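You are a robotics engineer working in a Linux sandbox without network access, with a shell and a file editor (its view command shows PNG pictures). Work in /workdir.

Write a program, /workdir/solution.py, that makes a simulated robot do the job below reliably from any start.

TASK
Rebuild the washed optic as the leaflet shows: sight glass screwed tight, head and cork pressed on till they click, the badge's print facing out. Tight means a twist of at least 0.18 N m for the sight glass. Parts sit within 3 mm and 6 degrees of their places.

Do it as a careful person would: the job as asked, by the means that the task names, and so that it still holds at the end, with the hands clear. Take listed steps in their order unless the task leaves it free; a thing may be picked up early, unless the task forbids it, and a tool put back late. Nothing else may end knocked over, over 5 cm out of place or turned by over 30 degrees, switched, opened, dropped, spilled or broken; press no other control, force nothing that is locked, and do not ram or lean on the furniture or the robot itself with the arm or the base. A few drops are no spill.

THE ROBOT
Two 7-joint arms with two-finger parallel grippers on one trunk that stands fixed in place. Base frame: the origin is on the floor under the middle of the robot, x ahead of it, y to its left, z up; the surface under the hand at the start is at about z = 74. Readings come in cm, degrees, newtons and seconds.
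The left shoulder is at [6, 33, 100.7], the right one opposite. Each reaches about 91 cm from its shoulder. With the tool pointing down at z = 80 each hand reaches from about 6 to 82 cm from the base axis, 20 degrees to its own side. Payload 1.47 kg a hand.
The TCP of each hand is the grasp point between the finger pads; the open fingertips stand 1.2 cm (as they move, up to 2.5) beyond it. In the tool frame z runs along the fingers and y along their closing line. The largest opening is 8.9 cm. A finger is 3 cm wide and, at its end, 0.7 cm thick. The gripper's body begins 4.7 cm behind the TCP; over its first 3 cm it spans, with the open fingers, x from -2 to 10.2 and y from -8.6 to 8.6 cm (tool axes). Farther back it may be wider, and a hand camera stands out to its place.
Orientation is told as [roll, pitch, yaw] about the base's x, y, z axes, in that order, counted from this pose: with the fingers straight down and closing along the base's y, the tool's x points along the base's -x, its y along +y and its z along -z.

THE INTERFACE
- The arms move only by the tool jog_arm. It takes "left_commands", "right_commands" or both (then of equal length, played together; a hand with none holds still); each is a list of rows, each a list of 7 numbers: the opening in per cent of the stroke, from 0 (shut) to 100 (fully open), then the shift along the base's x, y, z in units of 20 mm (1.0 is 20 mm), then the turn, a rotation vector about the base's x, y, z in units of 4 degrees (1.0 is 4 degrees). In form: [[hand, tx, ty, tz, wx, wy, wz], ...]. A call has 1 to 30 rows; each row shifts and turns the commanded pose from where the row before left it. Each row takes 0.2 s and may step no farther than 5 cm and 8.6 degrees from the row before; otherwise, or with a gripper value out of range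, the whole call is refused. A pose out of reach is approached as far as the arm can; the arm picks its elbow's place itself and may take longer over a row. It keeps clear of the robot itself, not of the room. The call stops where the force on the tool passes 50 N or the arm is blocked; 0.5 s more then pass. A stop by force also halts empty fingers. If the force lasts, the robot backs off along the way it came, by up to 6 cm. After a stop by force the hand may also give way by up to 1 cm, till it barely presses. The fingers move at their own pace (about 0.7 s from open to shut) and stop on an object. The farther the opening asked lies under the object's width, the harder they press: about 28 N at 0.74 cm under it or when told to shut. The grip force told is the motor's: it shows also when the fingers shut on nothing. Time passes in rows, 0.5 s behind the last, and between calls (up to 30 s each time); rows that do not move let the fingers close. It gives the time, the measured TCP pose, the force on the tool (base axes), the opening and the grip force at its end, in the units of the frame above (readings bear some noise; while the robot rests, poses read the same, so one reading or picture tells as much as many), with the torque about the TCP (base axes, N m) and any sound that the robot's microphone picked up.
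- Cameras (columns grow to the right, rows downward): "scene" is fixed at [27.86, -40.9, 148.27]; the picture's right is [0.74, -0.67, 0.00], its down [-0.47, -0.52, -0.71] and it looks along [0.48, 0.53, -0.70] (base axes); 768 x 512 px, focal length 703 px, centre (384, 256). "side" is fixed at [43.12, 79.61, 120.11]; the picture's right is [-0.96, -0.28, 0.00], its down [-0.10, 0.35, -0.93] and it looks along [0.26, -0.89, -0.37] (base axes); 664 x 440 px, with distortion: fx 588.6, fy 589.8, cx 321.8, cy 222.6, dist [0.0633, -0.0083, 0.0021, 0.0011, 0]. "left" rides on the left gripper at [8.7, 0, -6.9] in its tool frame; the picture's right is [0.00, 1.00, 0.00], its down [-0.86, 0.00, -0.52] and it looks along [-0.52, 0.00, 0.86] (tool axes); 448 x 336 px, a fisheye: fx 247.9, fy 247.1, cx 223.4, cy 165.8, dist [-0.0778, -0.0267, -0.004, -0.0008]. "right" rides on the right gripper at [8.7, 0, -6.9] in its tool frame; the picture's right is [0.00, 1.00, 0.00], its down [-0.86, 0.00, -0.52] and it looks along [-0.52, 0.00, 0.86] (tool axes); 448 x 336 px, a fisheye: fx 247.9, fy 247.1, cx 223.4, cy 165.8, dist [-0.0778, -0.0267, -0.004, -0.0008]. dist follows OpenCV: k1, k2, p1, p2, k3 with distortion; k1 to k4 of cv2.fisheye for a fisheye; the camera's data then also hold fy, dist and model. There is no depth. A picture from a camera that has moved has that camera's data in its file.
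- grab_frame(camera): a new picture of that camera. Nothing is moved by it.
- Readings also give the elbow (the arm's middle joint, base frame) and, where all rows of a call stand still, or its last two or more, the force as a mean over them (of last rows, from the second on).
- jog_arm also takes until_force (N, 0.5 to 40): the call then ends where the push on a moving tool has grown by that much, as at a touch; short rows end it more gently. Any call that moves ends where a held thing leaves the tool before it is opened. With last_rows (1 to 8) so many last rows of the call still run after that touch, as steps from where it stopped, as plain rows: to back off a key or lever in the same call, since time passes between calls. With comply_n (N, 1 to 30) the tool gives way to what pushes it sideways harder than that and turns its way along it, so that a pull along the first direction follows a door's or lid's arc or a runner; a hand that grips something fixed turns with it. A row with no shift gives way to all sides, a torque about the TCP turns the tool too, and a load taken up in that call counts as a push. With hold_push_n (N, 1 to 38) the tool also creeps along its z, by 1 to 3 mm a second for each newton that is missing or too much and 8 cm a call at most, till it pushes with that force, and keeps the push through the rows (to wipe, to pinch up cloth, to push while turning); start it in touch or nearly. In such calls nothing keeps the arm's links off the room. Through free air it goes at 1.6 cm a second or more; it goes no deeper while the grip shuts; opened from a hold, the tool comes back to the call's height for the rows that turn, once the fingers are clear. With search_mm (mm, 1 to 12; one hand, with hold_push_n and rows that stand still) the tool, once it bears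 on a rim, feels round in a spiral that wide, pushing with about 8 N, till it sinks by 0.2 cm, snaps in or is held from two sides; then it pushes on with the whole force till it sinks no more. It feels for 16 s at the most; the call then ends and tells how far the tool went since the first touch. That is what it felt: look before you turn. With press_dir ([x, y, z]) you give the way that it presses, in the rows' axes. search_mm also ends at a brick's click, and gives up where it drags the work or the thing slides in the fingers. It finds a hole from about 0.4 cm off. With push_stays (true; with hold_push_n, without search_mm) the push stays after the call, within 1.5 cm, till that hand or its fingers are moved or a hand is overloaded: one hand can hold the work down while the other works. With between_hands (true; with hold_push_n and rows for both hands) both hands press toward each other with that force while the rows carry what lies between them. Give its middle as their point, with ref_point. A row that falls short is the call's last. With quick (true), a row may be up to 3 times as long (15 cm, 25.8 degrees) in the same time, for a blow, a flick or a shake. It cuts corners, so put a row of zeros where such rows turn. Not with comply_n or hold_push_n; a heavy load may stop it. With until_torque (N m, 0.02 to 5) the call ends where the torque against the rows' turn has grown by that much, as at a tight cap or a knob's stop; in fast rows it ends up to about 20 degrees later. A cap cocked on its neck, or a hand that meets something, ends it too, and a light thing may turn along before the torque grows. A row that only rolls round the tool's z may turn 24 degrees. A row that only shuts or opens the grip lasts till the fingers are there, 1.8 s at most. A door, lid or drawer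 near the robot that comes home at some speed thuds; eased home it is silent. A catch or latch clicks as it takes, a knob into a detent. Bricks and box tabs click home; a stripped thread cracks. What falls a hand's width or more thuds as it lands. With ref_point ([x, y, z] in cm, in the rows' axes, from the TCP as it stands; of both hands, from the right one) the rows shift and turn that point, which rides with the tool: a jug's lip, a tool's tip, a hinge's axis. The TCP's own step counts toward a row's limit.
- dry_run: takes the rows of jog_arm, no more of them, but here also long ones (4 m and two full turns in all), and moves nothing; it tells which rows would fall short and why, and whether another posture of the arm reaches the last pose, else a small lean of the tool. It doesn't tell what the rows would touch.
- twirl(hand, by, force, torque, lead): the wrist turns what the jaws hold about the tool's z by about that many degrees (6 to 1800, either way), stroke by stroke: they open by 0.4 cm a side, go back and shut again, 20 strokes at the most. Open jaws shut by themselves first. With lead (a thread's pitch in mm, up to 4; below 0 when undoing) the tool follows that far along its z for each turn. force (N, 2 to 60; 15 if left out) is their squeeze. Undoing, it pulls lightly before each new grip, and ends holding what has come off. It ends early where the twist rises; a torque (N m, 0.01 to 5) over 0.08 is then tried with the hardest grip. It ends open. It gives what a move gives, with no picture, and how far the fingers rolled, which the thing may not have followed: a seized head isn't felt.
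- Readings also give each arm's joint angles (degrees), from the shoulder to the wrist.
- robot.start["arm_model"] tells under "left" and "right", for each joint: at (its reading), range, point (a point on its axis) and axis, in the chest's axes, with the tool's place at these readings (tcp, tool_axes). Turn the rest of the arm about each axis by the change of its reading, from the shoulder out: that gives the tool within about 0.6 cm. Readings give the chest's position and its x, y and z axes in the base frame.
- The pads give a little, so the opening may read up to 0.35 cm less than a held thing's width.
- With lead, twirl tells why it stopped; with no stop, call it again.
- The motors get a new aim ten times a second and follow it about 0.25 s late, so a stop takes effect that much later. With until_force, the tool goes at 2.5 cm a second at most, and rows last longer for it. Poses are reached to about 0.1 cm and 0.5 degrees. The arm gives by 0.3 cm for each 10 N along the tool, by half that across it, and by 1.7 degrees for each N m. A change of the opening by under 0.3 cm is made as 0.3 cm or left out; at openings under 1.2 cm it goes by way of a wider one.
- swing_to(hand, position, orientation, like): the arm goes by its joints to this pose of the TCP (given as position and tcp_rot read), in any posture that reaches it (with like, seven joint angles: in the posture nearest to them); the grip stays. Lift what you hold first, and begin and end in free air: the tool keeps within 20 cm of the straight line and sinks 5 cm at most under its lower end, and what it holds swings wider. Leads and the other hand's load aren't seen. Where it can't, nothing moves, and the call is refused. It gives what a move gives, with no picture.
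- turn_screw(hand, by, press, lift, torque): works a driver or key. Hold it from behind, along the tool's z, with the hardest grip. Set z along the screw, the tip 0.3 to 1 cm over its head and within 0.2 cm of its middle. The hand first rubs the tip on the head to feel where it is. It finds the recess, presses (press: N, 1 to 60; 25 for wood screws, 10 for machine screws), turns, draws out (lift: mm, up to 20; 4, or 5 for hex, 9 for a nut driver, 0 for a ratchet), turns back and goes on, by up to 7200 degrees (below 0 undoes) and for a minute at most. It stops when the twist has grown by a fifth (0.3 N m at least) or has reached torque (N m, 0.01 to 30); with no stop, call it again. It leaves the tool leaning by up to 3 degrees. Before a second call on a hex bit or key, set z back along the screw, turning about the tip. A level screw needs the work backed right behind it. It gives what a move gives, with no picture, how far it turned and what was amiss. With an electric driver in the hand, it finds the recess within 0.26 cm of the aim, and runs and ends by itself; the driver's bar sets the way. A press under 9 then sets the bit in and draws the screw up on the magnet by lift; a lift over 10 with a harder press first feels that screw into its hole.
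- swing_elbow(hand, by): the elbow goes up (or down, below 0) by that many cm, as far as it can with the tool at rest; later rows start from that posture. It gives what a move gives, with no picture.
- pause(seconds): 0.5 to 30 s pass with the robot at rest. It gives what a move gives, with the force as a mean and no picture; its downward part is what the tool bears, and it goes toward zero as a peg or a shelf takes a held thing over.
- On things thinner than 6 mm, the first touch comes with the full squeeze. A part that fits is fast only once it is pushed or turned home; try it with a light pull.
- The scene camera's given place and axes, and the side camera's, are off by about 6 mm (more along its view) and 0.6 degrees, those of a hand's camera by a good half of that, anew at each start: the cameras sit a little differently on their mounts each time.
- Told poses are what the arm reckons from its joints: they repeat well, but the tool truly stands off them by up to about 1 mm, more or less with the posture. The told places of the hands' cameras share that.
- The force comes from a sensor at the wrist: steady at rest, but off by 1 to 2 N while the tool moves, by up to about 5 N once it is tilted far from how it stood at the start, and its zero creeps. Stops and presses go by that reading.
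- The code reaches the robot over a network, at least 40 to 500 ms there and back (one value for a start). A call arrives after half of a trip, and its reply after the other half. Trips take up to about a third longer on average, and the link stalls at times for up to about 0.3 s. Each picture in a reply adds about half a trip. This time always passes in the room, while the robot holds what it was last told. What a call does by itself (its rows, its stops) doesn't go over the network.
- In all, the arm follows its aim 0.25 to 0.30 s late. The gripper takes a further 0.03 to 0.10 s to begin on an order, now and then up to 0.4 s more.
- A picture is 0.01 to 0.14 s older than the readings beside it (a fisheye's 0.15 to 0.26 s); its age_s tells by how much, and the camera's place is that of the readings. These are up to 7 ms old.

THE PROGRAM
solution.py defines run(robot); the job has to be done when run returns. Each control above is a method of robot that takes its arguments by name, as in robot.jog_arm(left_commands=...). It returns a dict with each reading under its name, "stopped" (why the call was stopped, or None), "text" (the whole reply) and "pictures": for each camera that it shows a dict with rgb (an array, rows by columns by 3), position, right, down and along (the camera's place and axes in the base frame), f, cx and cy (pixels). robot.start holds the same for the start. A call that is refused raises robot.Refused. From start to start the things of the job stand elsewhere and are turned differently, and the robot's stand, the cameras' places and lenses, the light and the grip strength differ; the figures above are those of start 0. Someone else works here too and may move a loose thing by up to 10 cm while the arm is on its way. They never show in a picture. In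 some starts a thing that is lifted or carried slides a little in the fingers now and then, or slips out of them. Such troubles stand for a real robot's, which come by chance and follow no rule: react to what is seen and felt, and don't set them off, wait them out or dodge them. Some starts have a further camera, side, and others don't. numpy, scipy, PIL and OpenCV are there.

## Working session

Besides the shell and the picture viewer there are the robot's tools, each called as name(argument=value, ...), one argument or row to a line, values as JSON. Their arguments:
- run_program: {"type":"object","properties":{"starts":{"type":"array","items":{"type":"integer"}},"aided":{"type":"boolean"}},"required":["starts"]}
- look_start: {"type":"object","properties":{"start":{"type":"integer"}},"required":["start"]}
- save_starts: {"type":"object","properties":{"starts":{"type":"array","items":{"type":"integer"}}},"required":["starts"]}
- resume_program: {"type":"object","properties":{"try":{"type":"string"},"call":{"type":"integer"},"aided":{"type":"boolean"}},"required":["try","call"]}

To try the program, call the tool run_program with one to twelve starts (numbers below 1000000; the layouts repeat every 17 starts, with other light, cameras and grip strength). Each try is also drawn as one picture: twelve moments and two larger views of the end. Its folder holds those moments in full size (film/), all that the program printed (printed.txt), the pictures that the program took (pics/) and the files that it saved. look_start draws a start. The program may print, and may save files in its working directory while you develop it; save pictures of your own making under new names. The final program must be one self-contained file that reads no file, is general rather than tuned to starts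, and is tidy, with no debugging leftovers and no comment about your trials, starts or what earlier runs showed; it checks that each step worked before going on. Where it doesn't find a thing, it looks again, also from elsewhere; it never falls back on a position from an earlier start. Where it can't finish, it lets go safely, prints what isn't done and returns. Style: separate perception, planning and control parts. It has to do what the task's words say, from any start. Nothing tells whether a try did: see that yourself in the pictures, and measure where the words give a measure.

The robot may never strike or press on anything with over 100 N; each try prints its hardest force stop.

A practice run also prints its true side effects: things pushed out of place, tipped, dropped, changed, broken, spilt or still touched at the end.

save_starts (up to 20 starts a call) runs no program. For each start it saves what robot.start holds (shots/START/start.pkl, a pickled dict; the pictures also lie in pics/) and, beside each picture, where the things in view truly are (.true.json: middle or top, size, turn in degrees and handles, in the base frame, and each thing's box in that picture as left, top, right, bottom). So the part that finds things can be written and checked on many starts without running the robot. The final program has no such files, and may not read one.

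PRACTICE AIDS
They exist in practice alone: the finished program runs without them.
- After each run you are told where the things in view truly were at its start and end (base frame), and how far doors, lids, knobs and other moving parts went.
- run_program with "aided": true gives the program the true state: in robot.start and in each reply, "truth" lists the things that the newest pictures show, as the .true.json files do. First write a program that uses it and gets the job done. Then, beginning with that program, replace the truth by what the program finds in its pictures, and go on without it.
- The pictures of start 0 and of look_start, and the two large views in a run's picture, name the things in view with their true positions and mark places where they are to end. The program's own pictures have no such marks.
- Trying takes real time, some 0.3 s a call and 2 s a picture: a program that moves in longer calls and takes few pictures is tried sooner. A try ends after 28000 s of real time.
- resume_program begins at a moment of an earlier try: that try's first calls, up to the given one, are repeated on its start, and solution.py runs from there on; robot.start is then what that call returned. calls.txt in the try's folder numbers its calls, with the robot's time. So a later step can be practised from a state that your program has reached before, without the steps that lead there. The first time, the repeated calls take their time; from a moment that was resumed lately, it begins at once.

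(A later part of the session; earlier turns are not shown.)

```bash
cd /workdir && cat src/c_view.py src/c_world.py
```

```text
# --------------------------------------------------------------------------
# Perception
# --------------------------------------------------------------------------

BLUR = 1.1  # of the hand cameras, in pixels


def smooth(image, sigma):
    return cv2.GaussianBlur(image, (0, 0), sigma, borderType=cv2.BORDER_REPLICATE)


def tones_of(colours):
    """Colours on a scale on which shadows and glints count for little."""
    tones = np.log(colours + np.float32(0.1))
    return tones - np.float32(0.65) * tones.mean(axis=-1, keepdims=True)


class Lens:
    """A hand's fisheye camera, and how far it sits off its told place (cm and degrees)."""

    def __init__(self, picture):
        self.focal = np.array([picture["f"], picture["fy"]])
        self.centre = np.array([picture["cx"], picture["cy"]])
        self.terms = np.append(np.asarray(picture["dist"])[::-1], 1.0)
        self.mount = np.zeros(6)
        height, width = picture["rgb"].shape[:2]
        pixels = np.stack(np.meshgrid(np.arange(width), np.arange(height)), axis=-1)
        jitter = np.random.default_rng(0).uniform(0.0, 0.5, pixels.shape)
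        self.rays = self.rays_of(pixels)
        self.samples = np.stack([self.rays_of(pixels + jitter - 0.5), self.rays_of(pixels + jitter)], axis=2)
        self.lit = self.rays[..., 2] > np.cos(np.radians(54.0))

    def bent(self, angle):
        return angle * np.polyval(self.terms, angle * angle)

    def rays_of(self, pixels):
        flat = (pixels - self.centre) / self.focal
        radius = np.maximum(np.linalg.norm(flat, axis=-1, keepdims=True), 1e-9)
        angles = np.linspace(0.0, 1.25, 500)
        angle = np.interp(radius, self.bent(angles), angles)
        return np.concatenate([flat / radius * np.sin(angle), np.cos(angle)], axis=-1)

    def pixels_of(self, points):
        radius = np.maximum(np.linalg.norm(points[..., :2], axis=-1, keepdims=True), 1e-9)
        angle = np.minimum(np.arctan2(radius, points[..., 2:]), 1.25)
        return self.centre + self.focal * points[..., :2] / radius * self.bent(angle)


class View:
    """A picture of a hand camera, in colours relative to the bar top."""

    def __init__(self, picture, lens, pose, width):
        self.lens, self.pose = lens, pose
        self.told_place = np.array(picture["position"], float)
        self.told_axes = np.array([picture["right"], picture["down"], picture["along"]]).T
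        self.hand = Body(gripper(width), pose.position, pose.matrix)
        place, axes = self.frame()
        coarse = lens.rays[::2, ::2]
        hidden = np.isfinite(self.hand.cast(place, coarse.reshape(-1, 3) @ axes.T)[0])
        hidden = cv2.resize(hidden.reshape(coarse.shape[:2]).astype(np.uint8), lens.lit.shape[::-1])
        hidden[-34:] = 1
        self.open = lens.lit & (hidden == 0)
        self.clear = ndimage.binary_erosion(self.open, iterations=8)
        rgb = np.asarray(picture["rgb"], np.float32)
        warmth = rgb[..., 0] + rgb[..., 1] - 2 * rgb[..., 2]
        wood = self.clear & (warmth > np.median(warmth[self.clear]))
        self.image = rgb / np.median(rgb[wood], axis=0)
        self.tones = tones_of(self.image)

    def softened(self):
        """This view with fine grain and glints evened out."""
        view = copy(self)
        view.image = smooth(self.image, 1.5)
        view.tones = tones_of(view.image)
        return view

    def change(self, older, level):
        """How much each pixel has changed since the nearest of these older views."""
        old = min(older, key=lambda view: np.linalg.norm(view.told_place - self.told_place))
        place, axes = self.frame()
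        rays = self.lens.rays @ axes.T
        pixels = np.float32(old.project(place + rays * (level - place[2]) / rays[..., 2:].clip(max=-0.05)))
        before = cv2.remap(old.tones, pixels, None, cv2.INTER_LINEAR, borderMode=cv2.BORDER_REPLICATE)
        return np.linalg.norm(smooth(self.tones - before, 2.0), axis=2)

    def past(self, bodies):
        """Where the picture looks well past all these bodies."""
        place, axes = self.frame()
        rays = self.lens.rays.reshape(-1, 3) @ axes.T
        met = np.any([np.isfinite(body.cast(place, rays)[0]) for body in bodies], axis=0)
        return ~ndimage.binary_dilation(met.reshape(self.open.shape), iterations=5)

    def frame(self, mount=None):
        mount = self.lens.mount if mount is None else mount
        return self.told_place + self.told_axes @ mount[:3], self.told_axes @ turned(mount[3:])

    def project(self, points, mount=None):
        place, axes = self.frame(mount)
        return self.lens.pixels_of((points - place) @ axes)

    def sample(self, layer, points):
        """What this layer of the picture holds at these points; 0 where they are not in clear view."""
        pixels = np.moveaxis(self.project(points), -1, 0)[::-1]
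        return ndimage.map_coordinates(np.float32(layer * self.clear), pixels, order=1)

    def shows(self, points):
        return self.sample(1.0, points) > 0.5

    def bare(self):
        """Where the picture shows the bar top itself."""
        red, green, blue = np.moveaxis(np.log(smooth(self.image, 1.0) + 0.02), -1, 0)
        wood = (np.abs(blue - red) < 0.22) & (np.abs(green - red) < 0.1) & (green > np.log(0.5))
        return ndimage.binary_erosion(wood, iterations=2)

    def lines(self):
        """How much each pixel is part of a thin dark line."""
        brightness = np.log(self.image + np.float32(0.1)).mean(axis=2)
        return np.clip(10.0 * cv2.morphologyEx(brightness, cv2.MORPH_BLACKHAT, np.ones((5, 5))), 0.0, 1.0)


class Sketch:
    """What a body would look like in a view, within a window of the picture around it."""

    def __init__(self, view, body, hiders=(), ground="bar", mount=None):
        self.view = view
        place, axes = view.frame(mount)
        outline = view.project(body.corners(), mount)
        size = view.open.shape[::-1]
        left, top = np.clip(outline.min(axis=0).astype(int) - 7, 0, np.subtract(size, 2))
        right, bottom = np.clip(outline.max(axis=0).astype(int) + 8, [left + 2, top + 2], size)
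        self.window = np.s_[top:bottom, left:right]
        samples = view.lens.samples[self.window]
        depth, paints = body.cast(place, samples.reshape(-1, 3) @ axes.T)
        paints = np.where(np.isfinite(depth), paints, -1).reshape(samples.shape[:3])
        used = np.unique(paints)
        self.cover = np.stack([(paints == paint).mean(axis=2, dtype=np.float32) for paint in used])
        self.colours = COLOURS[np.where(used < 0, PAINT_NUMBER[ground], used)]
        depth = np.minimum(depth, 1e3).reshape(paints.shape).min(axis=2).astype(np.float32)
        self.near = cv2.erode(depth, cv2.getStructuringElement(cv2.MORPH_ELLIPSE, (9, 9))) < 1e3
        depth = np.minimum(cv2.erode(depth, np.ones((5, 5))), np.where(
            depth < 1e3, depth, cv2.erode(depth, np.ones((9, 9)))))
        rays = view.lens.rays[self.window] @ axes.T
        self.points = body.to_own(place + rays * depth[..., None])
        self.valid = view.open[self.window].copy()
        for hider in hiders:
            self.valid[self.near] &= hider.cast(place, rays[self.near])[0] > depth[self.near]
        self.valid = ndimage.binary_erosion(self.valid, border_value=1)

    def template(self):
        return tones_of(smooth(np.einsum("khw,kc->hwc", self.cover, self.colours), BLUR))

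    def likeness(self):
        """How well the picture shows this body here: 1 at best, about 0 for anything else."""
        used = self.near & self.valid
        if used.sum() < max(20, 0.3 * self.near.sum()):
            return np.nan
        drawn, seen = (tones[used] - tones[used].mean()
                       for tones in (self.template(), self.view.tones[self.window]))
        return float(2 * np.sum(drawn * seen) / (np.sum(drawn ** 2) + np.sum(seen ** 2)))

    def likeness_map(self, reach):
        """The likeness for every shift of the body by up to this many pixels."""
        rows, columns = self.window
        around = np.s_[rows.start:rows.stop + 2 * reach, columns.start:columns.stop + 2 * reach]
        seen = np.pad(self.view.tones, ((reach, reach), (reach, reach), (0, 0)), mode="edge")[around]
        used = np.repeat((self.near & self.valid)[..., None], 3, axis=2).astype(np.float32)
        drawn = self.template()
        drawn = (drawn - np.sum(drawn * used) / used.sum()) * used
        total = lambda image, kernel: cv2.matchTemplate(image, kernel, cv2.TM_CCORR)
        spread = total(seen * seen, used) - total(seen, used) ** 2 / used.sum()
        return 2 * total(seen, drawn) / (spread + np.sum(drawn ** 2) + 1e-6)

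    def misfit(self, blur):
        """Near the body: its points, the drawing's gradient and what the picture has more."""
        image = self.view.image[self.window]
        image = smooth(image, blur) if blur else image
        cover = np.stack([smooth(layer, np.hypot(BLUR, blur)) for layer in self.cover])[..., None]
        colours = self.colours[:, None, None, :] * np.ones_like(cover)
        valid = self.valid[..., None].astype(np.float32)
        for width in (41, 17, 11, 11):
            rest = np.concatenate([image - np.sum(cover * colours, axis=0), np.ones_like(valid)], axis=2)
            for share, colour in zip(cover, colours):
                local = cv2.blur(cv2.blur(rest * share * valid, (width, width)), (5, 5))
                colour += local[..., :3] / (local[..., 3:] + 0.01)
        drawn = np.sum(cover * colours, axis=0)
        gradient = np.stack([np.sum(np.gradient(cover, axis=axis) * colours, axis=0) for axis in (2, 1)], axis=-1)
        scale = 1.0 / (0.2 + drawn.mean(axis=2, keepdims=True).clip(0.0))
        used = self.near & self.valid
        return self.points[used], (gradient * scale[..., None])[used], ((image - drawn) * scale)[used]


def refine(views, build, spread, hiders=(), ground="bar", blurs=(2.5, 1.2, 0.0)):
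    """Find the values, near zero by about spread, for which build(values) fits the views best.

    build gives the body and the camera's mount, or None for the mount as it is known.
    """
    spread = np.asarray(spread, float)
    values = np.zeros(len(spread))
    for blur in blurs:
        for _ in range(5):
            normal, pull = np.diag(spread ** -2), -values * spread ** -2
            body, mount = build(values)
            nudged = [build(values + nudge) for nudge in np.diag(0.01 * spread)]
            flows = []
            for view in views:
                sketch = Sketch(view, body, hiders, ground, mount)
                if not np.any(sketch.near & sketch.valid):
                    continue
                points, gradient, rest = sketch.misfit(blur)
                pixels = view.project(body.to_base(points), mount)
                flow = np.stack([view.project(other.to_base(points), its_mount) - pixels
                                 for other, its_mount in nudged], axis=-1) / (0.01 * spread)
                slopes = -gradient @ flow
                weights = 12.0 / (1.0 + np.mean(rest ** 2, axis=1) / 0.12 ** 2)
                normal += np.einsum("p,pck,pcl->kl", weights, slopes, slopes, optimize=True)
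                pull += np.einsum("p,pck,pc->k", weights, slopes, rest, optimize=True)
                flows.append(flow)
            step = 1.3 * np.linalg.solve(normal, pull)
            travel = max([np.sqrt(np.mean((flow @ step) ** 2)) for flow in flows], default=0.0)
            values = values + step * min(1.0, (1.0 + blur) / max(travel, 1e-9))
            if travel < 0.04 + 0.1 * blur:
                break
    return values


def likeness(views, body, hiders=(), ground="bar"):
    """The body's mean likeness in the views that show it, or 0."""
    scores = np.array([Sketch(view, body, hiders, ground).likeness() for view in views])
    return float(np.nanmean(scores)) if np.isfinite(scores).any() else 0.0


def scan(views, body, half, hiders=(), ground="bar", tile=6.0):
    """The best level shifts of a body, by up to half in x and y, as (likeness, body), best first."""
    cell = 0.15
    count = int(round(min(tile, 2 * min(half)) / cell))
    tiles = np.ceil(2 * np.asarray(half) / cell / count - 0.01).astype(int)
    shifts = np.stack(np.meshgrid(*((np.arange(n * count) - (n * count - 1) / 2) * cell for n in tiles),
                                  [0.0], indexing="ij"), axis=-1)[:, :, 0]
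    middle = body.middle
    scores = np.full((len(views), *shifts.shape[:2]), np.nan, np.float32)
    for view, score in zip(views, scores):
        shown = view.shows(middle + shifts)
        for i, j in product(*map(range, tiles)):
            part = np.s_[i * count:(i + 1) * count, j * count:(j + 1) * count]
            if shown[part].mean() < 0.1:
                continue
            options = shifts[part][shown[part]]
            anchor = options[np.argmin(np.linalg.norm(options - options.mean(axis=0), axis=1))]
            sketch = Sketch(view, body.moved(anchor), hiders, ground)
            if np.isnan(sketch.likeness()):
                continue
            flow = view.project(middle + options) - view.project(middle + anchor)
            reach = int(np.abs(flow).max()) + 2
            score[part][shown[part]] = ndimage.map_coordinates(
                sketch.likeness_map(reach), flow.T[::-1] + reach, order=1)
    mean = np.nansum(scores, axis=0) / (np.isfinite(scores).sum(axis=0) + 0.25 * (len(views) > 1) + 1e-6)
    peaks = np.argwhere((mean == ndimage.maximum_filter(mean, size=11)) & (mean > 0.05))
    found = [(float(mean[i, j]), body.moved(shifts[i, j])) for i, j in peaks]
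    return sorted(found, key=lambda pair: -pair[0])



def locate(views, body, hiders=(), ground="bar", spread=(0.5, 0.5, 0.0, 0.0, 0.0, 0.0)):
    """Fit a body to the views by its shifts and turns that have a spread; give (likeness, body)."""
    free = np.eye(6)[:, np.nonzero(spread)[0]]
    placed = lambda values: body.moved(*np.split(free @ values, 2))
    values = refine(views, lambda values: (placed(values), None), spread @ free, hiders, ground)
    return likeness(views, placed(values), hiders, ground), placed(values)


def best_of(found, least):
    """The most likely body of these (likeness, body), if it is likely enough."""
    score, body = max(found, key=lambda pair: pair[0], default=(0.0, None))
    return body if score > least else None


BAR_LEVEL = 74.0
BAR_MIDDLE, BAR_HALF = (62.0, 0.0), (28.0, 40.0)  # the stretch of the bar that the arms can work on
SWEEP = (16.0, 28.0)
MOUNT_SPREAD = (0.35, 0.35, 0.35, 0.4, 0.4, 0.4)
CLUTTER_HEIGHT = 24.0  # taken for what no camera sees over


def bar_grid(cell, z):
    spans = (np.arange(middle - half - 4.0, middle + half + 4.0, cell)
             for middle, half in zip(BAR_MIDDLE, BAR_HALF))
    return np.stack(np.meshgrid(*spans, [z], indexing="ij"), axis=-1)[:, :, 0]


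def find_tasters(views, level):
    """The clear tasting glasses, known by the thin dark circles of their lips."""
    cell = 0.15
    points = bar_grid(cell, level + TASTER_HEIGHT)
    radii = np.hypot(*np.mgrid[-22:23, -22:23]) * cell

    def around(layer, radius):
        circle = np.float32(np.abs(radii - radius) < 0.13)
        return cv2.filter2D(layer, -1, circle / circle.sum())

    score, count = 0.0, 0.5
    for view in views:
        lines = view.sample(view.lines(), points)
        score += around(lines, TASTER_RADIUS) - np.maximum(around(lines, TASTER_RADIUS - 0.7),
                                                           around(lines, TASTER_RADIUS + 0.7))
        count += around(view.sample(1.0, points), TASTER_RADIUS)
    score /= count
    lips = points[(score == ndimage.maximum_filter(score, size=25)) & (score > 0.2)]
    return [Body((rod(TASTER_RADIUS, 0.0, TASTER_HEIGHT, "pane"),), at_height(lip, level)) for lip in lips]


def carve(views, level):
    """The tops of whatever stands on the bar: a place is free above where the bar is seen past it."""
    tops = bar_grid(0.7, level + CLUTTER_HEIGHT).reshape(-1, 3)
    for view in views:
        bare = view.bare()
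        for z in level + np.arange(CLUTTER_HEIGHT):
            higher = np.flatnonzero(tops[:, 2] > z)
            tops[higher[view.sample(bare, tops[higher] * [1, 1, 0] + z * UP) > 0.5], 2] = z
    return tops[tops[:, 2] > level]


class Scene:
    """What is known of the stand, the tray, the parts and all else on the bar."""

    def __init__(self):
        self.level = BAR_LEVEL
        self.stand = self.tray = None
        self.loose, self.fitted = {}, []
        self.clutter = np.zeros((0, 3))
        self.first, self.first_views = {}, []  # the parts and the whole bar before the work began

    def seat(self, part):
        return Body(part.shape, self.stand.to_base(part.seat), self.stand.matrix)

    def nest(self, part):
        return Body(part.shape, self.tray.to_base(part.nest), self.tray.matrix)

    def at_seat(self, part):
        return part in self.loose and np.allclose(self.loose[part].position, self.seat(part).position)

    def fixtures(self):
        return [body for body in (self.stand, self.tray) if body] + [self.seat(part) for part in self.fitted]

    def bodies(self, but=None):
        return self.fixtures() + [body for part, body in self.loose.items() if part is not but]

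    def obstacles(self, but=None):
        """Points on the tops of all things but this part."""
        return np.vstack([self.clutter, *(body.skin() for body in self.bodies(but))])

    def top(self, but=None):
        """The height above which things can be carried across."""
        return max(self.level + 10.0, *(body.corners()[:, 2].max() for body in self.bodies(but)))

    def ground(self, place):
        """The paint that shows behind what rests at this place."""
        if place[2] < self.level + 0.25:
            return "bar"
        return "grey" if level_distance(place, self.stand.position) < 6.0 else "shaded board"

    def find_fixture(self, views, shape, near, least):
        """The stand or the tray, however it is turned, within an arm's sweep of this place, or None."""
        seek = lambda body, half: scan(views, body, half, self.fixtures(), tile=8.0)
        for yaw in sorted(range(-150, 181, 30), key=abs):
            rough = best_of(seek(Body(shape, at_height(near, self.level), turned(yaw * UP)), SWEEP), least)
            if rough:
                turns = [pair for turn in (-30.0, -15.0, 0.0, 15.0, 30.0)
                         for pair in seek(rough.moved(turn=turn * UP), (4.0, 4.0))]
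                return best_of(turns, least) or rough
        return None

    def centre_stand(self, views):
        """Place the stand and a camera's mount roughly: in views from all round, the mount's error cancels."""
        found = [best_of(scan([view], self.stand, (2.0, 2.0)), 0.0) or self.stand for view in views]
        self.stand = replace(self.stand, position=np.mean([body.position for body in found], axis=0))
        views[0].lens.mount[:3] += np.mean([(self.stand.position - body.position) @ view.told_axes
                                            for view, body in zip(views, found)], axis=0)

    def calibrate(self, views, spread):
        """Fit the mount of one camera together with the stand's x, y and yaw."""
        stand, mount = self.stand, views[0].lens.mount
        placed = lambda values: stand.moved(at_height(values, 0.0), values[2] * UP)
        values = refine(views, lambda values: (placed(values), mount + values[3:]),
                        [*np.maximum(spread, 0.001), *MOUNT_SPREAD], blurs=(3.0, 1.5, 0.0))
        self.stand, views[0].lens.mount = placed(values), mount + values[3:]

    def seen_level(self, view):
        """The height of the bar, if the camera sits at its told height on the hand."""
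        return self.level - (view.frame()[0] - view.told_place)[2]

    def set_level(self, level, view):
        """Take the height of the bar as felt: pictures cannot tell it from that of the camera."""
        rise = (level - self.level) * UP
        view.lens.mount[:3] += rise @ view.told_axes
        self.stand, self.tray, self.level = self.stand.moved(rise), self.tray.moved(rise), level

    def read_tray(self, views):
        """Fit the tray closely, see which way the badge's print faces in it, and tell whether it is the tray."""
        tray = replace(self.tray, shape=FULL_TRAY)
        tray = best_of(scan(views, tray, (2.0, 2.0), [self.stand]), 0.0) or tray
        score, tray = locate(views, tray, [self.stand], spread=(0.7, 0.7, 0.0, 0.0, 0.0, 4.0))
        self.tray = replace(tray, shape=TRAY)
        self.loose.update((part, self.nest(part)) for part in PARTS if part.nest)
        self.loose[BADGE] = max((self.nest(BADGE).moved(turn=yaw * UP) for yaw in (0.0, 180.0)),
                                key=lambda badge: likeness(views, badge, [self.tray], "shaded board"))
        return score > 0.3

    def find_standing(self, views, parts):
        """Share out the places on the bar that look like these parts among them; give those found."""
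        middle = at_height(BAR_MIDDLE, self.level)
        options = [[(score, body) for score, body in
                    scan(views, Body(part.shape, middle), BAR_HALF, self.fixtures(), tile=8.0)[:4]
                    if score > 0.45] + [(0.0, None)] for part in parts]
        apart = lambda choice: all(level_distance(a.position, b.position) > 2.0
                                   for (_, a), (_, b) in combinations(choice, 2) if a and b)
        best = max(filter(apart, product(*options)), key=lambda choice: sum(score for score, _ in choice))
        found = {part: body for part, (_, body) in zip(parts, best) if body}
        self.loose.update(found)
        return list(found)

    def map_clutter(self, views):
        """Note all that stands about, apart from the things whose shapes are known."""
        tops = carve(views, self.level)
        known = cKDTree(np.vstack([body.skin() for body in self.bodies()])[:, :2])
        tops = tops[known.query(tops[:, :2])[0] > 1.5]
        self.clutter = np.vstack([tops, *(taster.skin() for taster in find_tasters(views, self.level))])

    def spot(self, views, part, last, reach):
        """The upright part as close views show it within reach of where it last was, or None."""
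        hiders, ground = self.fixtures(), self.ground(last.position)
        others = [body for other, body in self.loose.items() if other is not part]
        for _, body in scan(views, last, (reach, reach), hiders, ground, tile=4.0)[:3]:
            if any(level_distance(body.position, other.position) < 1.5 for other in others):
                continue
            if part is not SPRING:  # whose glinting wire has no steady edges
                _, body = locate(views, body, hiders, ground)
            elif level_distance(body.position, last.position) < 0.5:
                body = last
            if (likeness(views[-1:], body, hiders, ground) or likeness(views, body, hiders, ground)) > part.loose_like:
                return body
        return None

    def under(self, points):
        """The points of the tray's top, or else of the bar, under these."""
        low, high = TRAY[0].bounds
        own = self.tray.to_own(points)
        on_tray = np.all((own > low) & (own < high) | (UP > 0), axis=-1, keepdims=True)
        return points * [1.0, 1.0, 0.0] + (self.level + TRAY_TOP * on_tray) * UP

    def changed_places(self, views, part):
        """Where the bar and the tray have changed since the first survey, unless another part accounts for it."""
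        known = [self.stand, *map(self.seat, self.fitted)]
        known += [body for places in (self.first, self.loose) for other, body in places.items() if other is not part]
        places = self.under(bar_grid(0.4, 0.0))
        points, changes = places + 0.6 * UP, []
        for view in views:
            change = view.sample(view.change(self.first_views, self.level), points)
            changes.append(np.ma.masked_where(view.sample(view.past(known), points) < 0.99, change))
        change = np.ma.median(np.ma.stack(changes), axis=0).filled(0.0)
        peaks = (change == ndimage.maximum_filter(change, size=15)) & (change > 0.15)
        return list(places[peaks][np.argsort(-change[peaks])])

    def spot_fallen(self, views, part, place):
        """The ways in which close views show the part on its side near this place, as (likeness, body)."""
        fallen, hiders, views = part.fallen, self.bodies(but=part), [view.softened() for view in views]
        place = self.under(place)
        ground = self.ground(place)
        fit = lambda body: locate(views, body, hiders, ground, (0.5, 0.5, 0.0, 0.0, 0.0, 10.0))
        guesses = (fallen.body(place, way, fallen.rests[0]) for way in range(0, 360, 24))
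        rough = sorted((pair for guess in guesses for pair in scan(views, guess, (2.5, 2.5), hiders, ground)[:1]),
                       key=lambda pair: -pair[0])
        body = best_of((fit(body) for _, body in rough[:3]), 0.0)
        found = [fit(fallen.body(at_height(body.middle, place[2]), bearing(body.axis) + turn, rest))
                 for turn in fallen.turns for rest in fallen.rests if body]
        return [pair for pair in found if pair[0] > fallen.like]

    def spot_dropped(self, views, part, place):
        """The ways in which close views show the part near this place, upright too, as (likeness, body)."""
        nested = part.nest and level_distance(place, self.nest(part).position) < 2.5
        upright = self.spot(views, part, self.first[part] if nested else Body(part.shape, self.under(place)), 2.5)
        found = self.spot_fallen(views, part, place) if part.fallen else []
        if upright:
            soft = [view.softened() for view in views]
            found.append((likeness(soft, upright, self.fixtures(), self.ground(upright.position)), upright))
        return found

    def spot_ring(self, views, reach):
        """The ring, lying flat or askew on anything within reach of its last place, or None."""
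        last = self.loose[RING].position
        best = lambda bodies, reach: sorted(
            (pair for body in bodies for pair in scan(views, body, (reach, reach), (), "shaded board")[:1]),
            key=lambda pair: -pair[0])[:3]
        levels = self.level + np.arange(0.0, RIM + 0.6, 0.75)
        flat = best_of(best((Body(RING.shape, at_height(last, level)) for level in levels), reach), 0.2)
        if flat is None:
            return None
        guesses = [flat] + [flat.moved(turn=20.0 * heading(way)) for way in range(0, 360, 45)]
        fits = [locate(views, body, self.fixtures(), self.ground(body.position), (0.5, 0.5, 0.5, 12.0, 12.0, 0.0))
                for _, body in best(guesses, 1.0)]
        return best_of(fits, RING.loose_like)
```

```bash
cd /workdir && cat src/d_plan.py src/e_control.py
```

```text
# --------------------------------------------------------------------------
# Planning
# --------------------------------------------------------------------------

TIP = 2.44  # how far the fingertips stand beyond the TCP, unless the hand is wide open
ROLLS = range(15, 331, 15)  # of the wrist, from its stop
ELBOW_UP = (-20.0, -20.0, -15.0, 120.0, -10.0, 85.0, -150.0)


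@dataclass(frozen=True)
class Pose:
    """A pose of the TCP: fingers down, turned by yaw, then leant by a level rotation vector."""
    position: np.ndarray
    yaw: float = 0.0
    tilt: np.ndarray = field(default_factory=lambda: np.zeros(3))

    @property
    def lean(self):
        return np.linalg.norm(self.tilt)

    @property
    def matrix(self):
        return turned(self.tilt) @ turned(self.yaw * UP) @ np.diag([-1.0, 1.0, -1.0])

    def at(self, position):
        return replace(self, position=np.array(position, float))

    def raised(self, by):
        return self.at(self.position + by * UP)

    def to_base(self, points):
        return self.position + np.asarray(points) @ self.matrix.T

    def to_tool(self, points):
        return (np.asarray(points) - self.position) @ self.matrix

    def angle_to(self, other):
        return np.hypot(self.yaw - other.yaw, np.linalg.norm(self.tilt - other.tilt))

    def towards(self, other, share):
        mix = lambda a, b: a + share * (b - a)
        return Pose(mix(self.position, other.position), mix(self.yaw, other.yaw),
                    mix(self.tilt, other.tilt))


def leaning(direction, degrees):
    """The tilt that points the fingers this much towards a level direction."""
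    return degrees * np.cross(heading(direction), UP)


def straight_steps(start, goal, step):
    """Equal steps of (shift, turn). A turn too small for the arm to make is left out."""
    angle = start.angle_to(goal)
    if angle < 0.6:
        goal = start.at(goal.position)
    count = int(max(1, np.ceil(np.linalg.norm(goal.position - start.position) / step),
                    np.ceil(angle / 7.0)))
    poses = [start.towards(goal, k / count) for k in range(count + 1)]
    return [(b.position - a.position,
             Rotation.from_matrix(b.matrix @ a.matrix.T).as_rotvec(degrees=True))
            for a, b in zip(poses, poses[1:])]


class Reach:
    """What one arm reaches with its elbow up, worked out from the robot's arm model."""

    def __init__(self, start, side):
        model = start["arm_model"][side]
        points = np.array(model["point"])
        shoulder, elbow, wrist = points[1], points[3], points[5]
        hand = np.array(model["tcp"]) - wrist
        self.sign = 1.0 if side == "left" else -1.0
        self.shoulder = np.array(start["chest position"]) + shoulder @ np.array(start["chest axes"])
        self.length = np.linalg.norm(elbow - shoulder) + np.linalg.norm(wrist - elbow)
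        self.hand_length = abs(hand @ model["axis"][6])
        self.hand_offset = np.sqrt(hand @ hand - self.hand_length ** 2)
        self.lamps_from, self.under_lamps = np.inf, np.inf

    def mind_lamps(self, stand):
        """Lamps hang low behind the stand: there the TCP stays down, or the wrist leans back."""
        self.lamps_from, self.under_lamps = stand.position[0] + 3.0, stand.position[2] + 15.0

    def spare(self, pose):
        """How much farther the arm could stretch at this pose."""
        axis = pose.matrix[:, 2]
        span = pose.position - self.hand_length * axis - self.shoulder
        across = np.linalg.norm(np.cross(span, axis))
        return self.length - np.hypot(span @ axis, across - self.hand_offset)

    def allows(self, pose, spare=1.2):
        wrist = pose.to_base([0.0, 0.0, -self.hand_length])
        return self.spare(pose) >= spare and (pose.position[2] <= self.under_lamps or wrist[0] < self.lamps_from)

    def outward(self, position):
        return bearing(position - self.shoulder)

    def roll(self, position, yaw):
        """How far the wrist is rolled from its stop at this yaw."""
        return (self.sign * (yaw - self.outward(position)) + 3.0) % 360.0 - 3.0

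    def yaw(self, position, roll):
        return self.outward(position) + self.sign * roll

    def unwound(self, position, yaw):
        """This yaw, counted within the one full turn that the wrist can make here."""
        return self.yaw(position, self.roll(position, yaw))

    def upright(self, position):
        """The pose with the fingers down and as little yaw as the wrist allows."""
        return Pose(np.array(position, float), self.sign * max(0.0, self.sign * self.yaw(position, ROLLS[0])))

    def within_reach(self, pose, direction=None, spare=1.2):
        """This pose, leant outwards (or in this direction) as much as it takes to get there."""
        direction = self.outward(pose.position) if direction is None else direction
        for lean in range(0, 60, 2):
            leant = replace(pose, tilt=pose.tilt + leaning(direction, lean))
            if self.allows(leant, spare):
                return leant
        raise Trouble(f"{np.round(pose.position, 1)} is out of reach")

    def parking(self):
        return Pose(self.shoulder + [20.0, 20.0 * self.sign, 7.0], 65.0 * self.sign)

    def ready(self):
        return Pose(self.shoulder + [32.0, -13.0 * self.sign, 2.0])

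    def lookouts(self, turn):
        """Poses from which the hand's camera takes in this side of the bar."""
        poses = [self.upright(self.shoulder + [ahead, self.sign * across, 0.0])
                 for ahead, across in ((39.0, -8.0), (42.0, -25.0), (42.0, -43.0))]
        return [replace(pose, yaw=pose.yaw + self.sign * turn) for pose in poses]

    def climb(self, pose, height):
        """The corners of the way straight up (or down) from a pose to this height."""
        if abs(height - pose.position[2]) < 0.3:
            return []
        end = self.within_reach(pose.at(at_height(pose.position, height)))
        if pose.position[2] + 1.0 < self.under_lamps < height and end.angle_to(pose) > 0:
            return [end.at(at_height(end.position, self.under_lamps)), end]
        return [end]

    def route(self, start, goal, height):
        """The corners of a way from start to goal that crosses over at this height."""
        if level_distance(start.position, goal.position) < 0.5 and start.angle_to(goal) < 3.0:
            return []
        return self.climb(start, height) + self.climb(goal, height)[::-1]


def columns(tops, near, floor):
    """Points up the things whose tops these are, within a hand's size of a place."""
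    tops = tops[np.linalg.norm(tops[:, :2] - near[:2], axis=1) < 20.0]
    points = np.vstack([tops - drop * UP for drop in np.arange(0.0, CLUTTER_HEIGHT, 1.5)])
    return points[points[:, 2] > floor]


def room_for(pose, opening, points):
    return Body((*gripper(opening), CAMERA), pose.position, pose.matrix).distance(points)


def clearest(poses, opening, tops):
    """Of these poses, listed by preference, the one that leaves the hand most room."""
    if not poses:
        raise Trouble("a part is out of reach")
    points = columns(tops, poses[0].position, poses[0].position[2] - 5.0)
    merits = [min(room_for(pose, opening, points), 3.0) - 0.03 * rank - 0.06 * pose.lean
              for rank, pose in enumerate(poses)]
    return poses[int(np.argmax(merits))]


def viewpoint(reach, point, turn, opening, tops):
    """A pose with the TCP at this point, or as far above it as the hand needs, and the camera turned round it."""
    points = columns(tops, point, point[2] - 5.0)
    for rise in range(12):
        pose = reach.upright(point + rise * UP)
        pose = reach.within_reach(replace(pose, yaw=pose.yaw + reach.sign * turn))
        if room_for(pose, opening, points) > 1.5:
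            break
    return pose


def grasps(reach, part, body):
    """The poses in which the fingers can take an upright part. They lean only about their closing line."""
    place = body.position + part.hold * UP
    yaws = [reach.upright(place).yaw] + [reach.yaw(place, roll) for roll in ROLLS]
    if part is BADGE:
        yaws = [reach.unwound(place, body.yaw)]
    poses = []
    for yaw in yaws:
        way = yaw if heading(yaw) @ heading(reach.outward(place)) > 0 else yaw + 180.0
        leant = (Pose(place - 2.0 * np.sin(np.radians(lean)) * heading(way), yaw, leaning(way, lean))
                 for lean in range(0, 42, 2))
        poses += [pose for pose in leant if reach.allows(pose.raised(3.0), spare=1.0)][:1]
    return poses


def fallen_grasps(reach, part, body):
    """The poses that take a fallen part from above: first with the camera towards its top, then its foot."""
    way, poses = bearing(body.axis), []
    for turn, along in product((180.0, 0.0), (0.0, 0.5)):
        tips = body.to_base([part.fallen.depth, 0.0, part.fallen.hold + along])
        roll = np.clip(reach.roll(tips, way + turn), ROLLS[0] - 5.0, ROLLS[-1] + 5.0)
        pose = Pose(tips + TIP * UP, reach.yaw(tips, roll), leaning(way, 90.0 - body.lean))
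        pose = reach.within_reach(pose.raised(3.0), spare=1.0)
        poses.append(pose.at(tips - TIP * pose.matrix[:, 2]))
    return poses


def ring_grasps(reach, ring):
    """The poses that take the ring across its outside, square to its plane and with the pads level."""
    middle = ring.to_base([0.0, 0.0, 0.25])
    if ring.lean < 5.0:
        poses = [reach.upright(middle)] + [Pose(middle, reach.yaw(middle, roll)) for roll in ROLLS]
    else:
        rolls = sorted(reach.roll(middle, bearing(ring.axis) + turn) for turn in (0.0, 180.0))
        poses = [Pose(middle, reach.yaw(middle, np.clip(roll, ROLLS[0], ROLLS[-1])), tilt_of(ring.axis))
                 for roll in rolls if ROLLS[0] - 8.0 < roll < ROLLS[-1] + 8.0]
    poses = [reach.within_reach(pose.raised(RING.hold), spare=0.7) for pose in poses]
    return [pose.at(middle - (RING.hold - 0.25) * pose.matrix[:, 2]) for pose in poses]


def free_place(reaches, tops, level):
    """The place on the bar with most room around it that these arms reach with the fingers down."""
    places = [np.array([x, y, level]) for x in (42.0, 45.0, 48.0) for y in np.arange(-16.0, 17.0, 4.0)]
    places = [place for place in places if all(reach.allows(Pose(place + 12.0 * UP)) for reach in reaches)]
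    room = cKDTree(tops[:, :2]).query(np.array(places)[:, :2])[0]
    return places[int(np.argmax(np.minimum(room, 12.0) + 0.02 * np.array(places)[:, 0]))]


def hold_of(grasp, body):
    """How the hand stands to the foot of a part that it grips; the pads centre it between them."""
    offset, across = grasp.position - body.position, grasp.matrix[:, 1]
    return grasp.at(offset - (offset @ across) * across)


def righted_hold(grasp, body):
    """How the hand will stand to the foot of a fallen part once that is upright; None if the grasp is unfit."""
    camera, _, fingers = grasp.matrix.T @ body.matrix
    if camera[2] < 0.0 or fingers[2] > 0.04 or abs(fingers[1]) > 0.05:
        return None
    return Pose(body.to_own(grasp.position) * [1.0, 0.0, 1.0], 180.0, leaning(0.0, np.degrees(np.arccos(-fingers[2]))))


def tipped(hold, most):
    """This hold, with the part tipped about its foot until the hand leans no more than this."""
    less = hold.tilt * min(0.0, most / max(hold.lean, 1.0) - 1.0)
    return Pose(turned(less) @ hold.position, hold.yaw, hold.tilt + less)


def carrying(hold, foot, yaw):
    """The pose, at this yaw, in which a part held so has its foot at this place."""
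    turn = turned((yaw - hold.yaw) * UP)
    return Pose(foot + turn @ hold.position, yaw, turn @ hold.tilt)


class Aim:
    """Where about its expected place an opening lies, learnt from the places where a part was blocked.

    Spread and play are told along the pads, where a part's place in the hand is less sure, and across them.
    In a mouth that is a funnel of this slope, a part sinks the deeper the nearer it is to the middle.
    """
    SPREAD, CELL, SCATTER = np.array([0.09, 0.06]), 0.02, 0.04

    def __init__(self, yaw, play, funnel):
        self.turn, self.play, self.funnel = turned(yaw * UP)[:, :2], np.array(play), funnel
        span = np.arange(-0.7, 0.7, self.CELL)
        self.offsets = np.stack(np.meshgrid(span, span, indexing="ij"), axis=-1)
        self.odds = (1.0 + np.sum((self.offsets / self.SPREAD) ** 2, axis=-1) / 4.0) ** -3
        self.drift, self.depths = np.zeros(2), []

    def best(self):
        odds = self.odds
        if self.depths:
            odds = odds * (1.0 + np.var(self.depths, axis=0) / self.SCATTER ** 2) ** -len(self.depths)
        odds = ndimage.gaussian_filter(odds, np.hypot(0.6 * self.play, self.SCATTER) / self.CELL, mode="constant")
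        return self.turn @ (self.offsets.reshape(-1, 2)[np.argmax(odds)] - self.drift)

    def blocked(self, aimed, landed):
        self.drift += 0.3 * ((landed - aimed) @ self.turn - self.drift)
        miss = np.abs(self.offsets - landed @ self.turn)
        self.odds *= 1.0 - 0.95 / (1.0 + (miss / self.play).max(axis=-1) ** 6)
        self.depths.append(self.funnel * np.linalg.norm(miss, axis=-1).clip(max=0.3) - landed[2])

# --------------------------------------------------------------------------
# Control
# --------------------------------------------------------------------------

class Arm:
    """One arm with its gripper. Every move starts from the measured pose."""

    def __init__(self, robot, side):
        self.robot, self.side = robot, side
        self.reach = Reach(robot.start, side)
        self.lens = None
        self.opening = STROKE
        self.read(robot.start)

    def read(self, reply):
        value = lambda name: np.array(reply[f"{self.side}_{name}"], float)
        matrix = Rotation.from_euler("xyz", value("tcp_rot"), degrees=True).as_matrix()
        tilt = tilt_of(matrix[:, 2])
        position = value("position")
        yaw = self.reach.unwound(position, bearing((turned(-tilt) @ matrix)[:, 0]))
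        self.pose = Pose(position, yaw, tilt)
        self.force = value("force")
        self.width, self.grip_force = float(value("width")), float(value("grasp_force"))
        self.stopped = reply["stopped"]
        self.clicked = any(line.startswith("heard") and ("snap" in line or "click" in line)
                           for line in reply["text"].splitlines())
        return reply

    @property
    def position(self):
        return self.pose.position

    def holds(self, part):
        return abs(self.width - part.width) < 0.35 and self.grip_force > 1.0

    def look(self):
        picture = self.robot.grab_frame(camera=self.side)["pictures"][self.side]
        self.lens = self.lens or Lens(picture)
        return View(picture, self.lens, self.pose, self.width)

    def jog(self, steps, **options):
        """Run steps of (shift, turn) in one call."""
        hand = 100.0 * min(self.opening, STROKE) / STROKE
        rows = [[hand, *map(float, np.divide(shift, 2.0)), *map(float, np.divide(turn, 4.0))]
                for shift, turn in steps]
        return self.read(self.robot.jog_arm(**{f"{self.side}_commands": rows}, **options))

    def shift(self, vector, step=1.0, **options):
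        """Go straight by this vector, in rows of at most this length."""
        count = int(np.clip(np.ceil(np.linalg.norm(vector) / step), 1, 30))
        return self.jog([(np.divide(vector, count), np.zeros(3))] * count, **options)

    def feel(self, vector, step=0.15, force=2.5):
        """Go by this vector until the tool meets something; tell whether it did."""
        calls = int(np.ceil(np.linalg.norm(vector) / step / 30))
        for _ in range(calls):
            self.shift(np.divide(vector, calls), step, until_force=force)
            if self.stopped:
                return True
        return False

    def move(self, goal, step=3.0, tolerance=0.25):
        """Go straight to this pose through free air, and make sure of getting there."""
        for _ in range(4):
            steps = straight_steps(self.pose, goal, step)
            for first in range(0, len(steps), 30):
                self.jog(steps[first:first + 30])
                if self.stopped and "left the tool" in self.stopped:
                    raise Mishap("a part has left the fingers")
                if self.stopped:
                    raise Trouble(f"the {self.side} arm was stopped: {self.stopped}")
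            miss, angle = np.linalg.norm(self.position - goal.position), self.pose.angle_to(goal)
            if miss < tolerance and angle < 1.0:
                break
        if miss > 0.8 or angle > 4.0:
            raise Trouble(f"the {self.side} arm falls short of {np.round(goal.position, 1)}")

    def rise(self, by):
        """Go straight up by this much, or as far as there is room."""
        heights = [z for z in np.arange(by, 0.5, -0.5) if self.reach.allows(self.pose.raised(z), spare=0.0)]
        if heights:
            self.shift(heights[0] * UP)

    def press(self, hardest):
        """Push down until something clicks, and ease off again; tell whether it clicked.

        The arm gives aslant under the load, so the push is steered to keep the side force at zero.
        """
        tilt, free = self.pose.tilt, self.force
        slant = -0.18 * heading(self.reach.outward(self.position))

        def push(by):
            side = at_height(self.force - free, 0.0)
            slant[:] += 0.02 * np.sign(by) * side
            self.jog([((by * (slant - UP) + 0.025 * side) / 4, (tilt - self.pose.tilt) / 4)] * 4)
            return self.force[2] - free[2]

        for _ in range(20):
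            load = push(0.4)
            clicked = self.clicked
            if clicked or self.stopped or load > hardest:
                break
        for _ in range(8):
            if load > 2.0:
                load = push(-min(0.6, 0.06 * load))
        return clicked

    def search(self, width):
        """Feel round in a spiral this wide until the held thing sinks into an opening."""
        self.jog([(np.zeros(3), np.zeros(3))] * 3, hold_push_n=5.0, search_mm=10.0 * width)

    def grip(self, opening):
        self.opening = opening
        self.jog([(np.zeros(3), np.zeros(3))])
        return self.width

    def twirl(self, degrees, torque, lead):
        """Screw in what is between the jaws; tell whether it came up to the torque."""
        self.read(self.robot.twirl(hand=self.side, by=degrees, force=20.0, torque=torque, lead=lead))
        self.opening = self.width
        return "torque asked for" in (self.stopped or "")

    def unfold(self):
        """Swing to the parking place, elbow up, from where the whole bar is in reach."""
        park = self.reach.parking()
        self.read(self.robot.swing_to(hand=self.side, position=park.position.tolist(),
                                      orientation=[0.0, 0.0, park.yaw], like=list(ELBOW_UP)))

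    def travel(self, goal, height):
        """Go up to this height, across, and down to the goal."""
        for pose in self.reach.route(self.pose, goal, height):
            self.move(pose, tolerance=0.6)
        self.move(goal)
```

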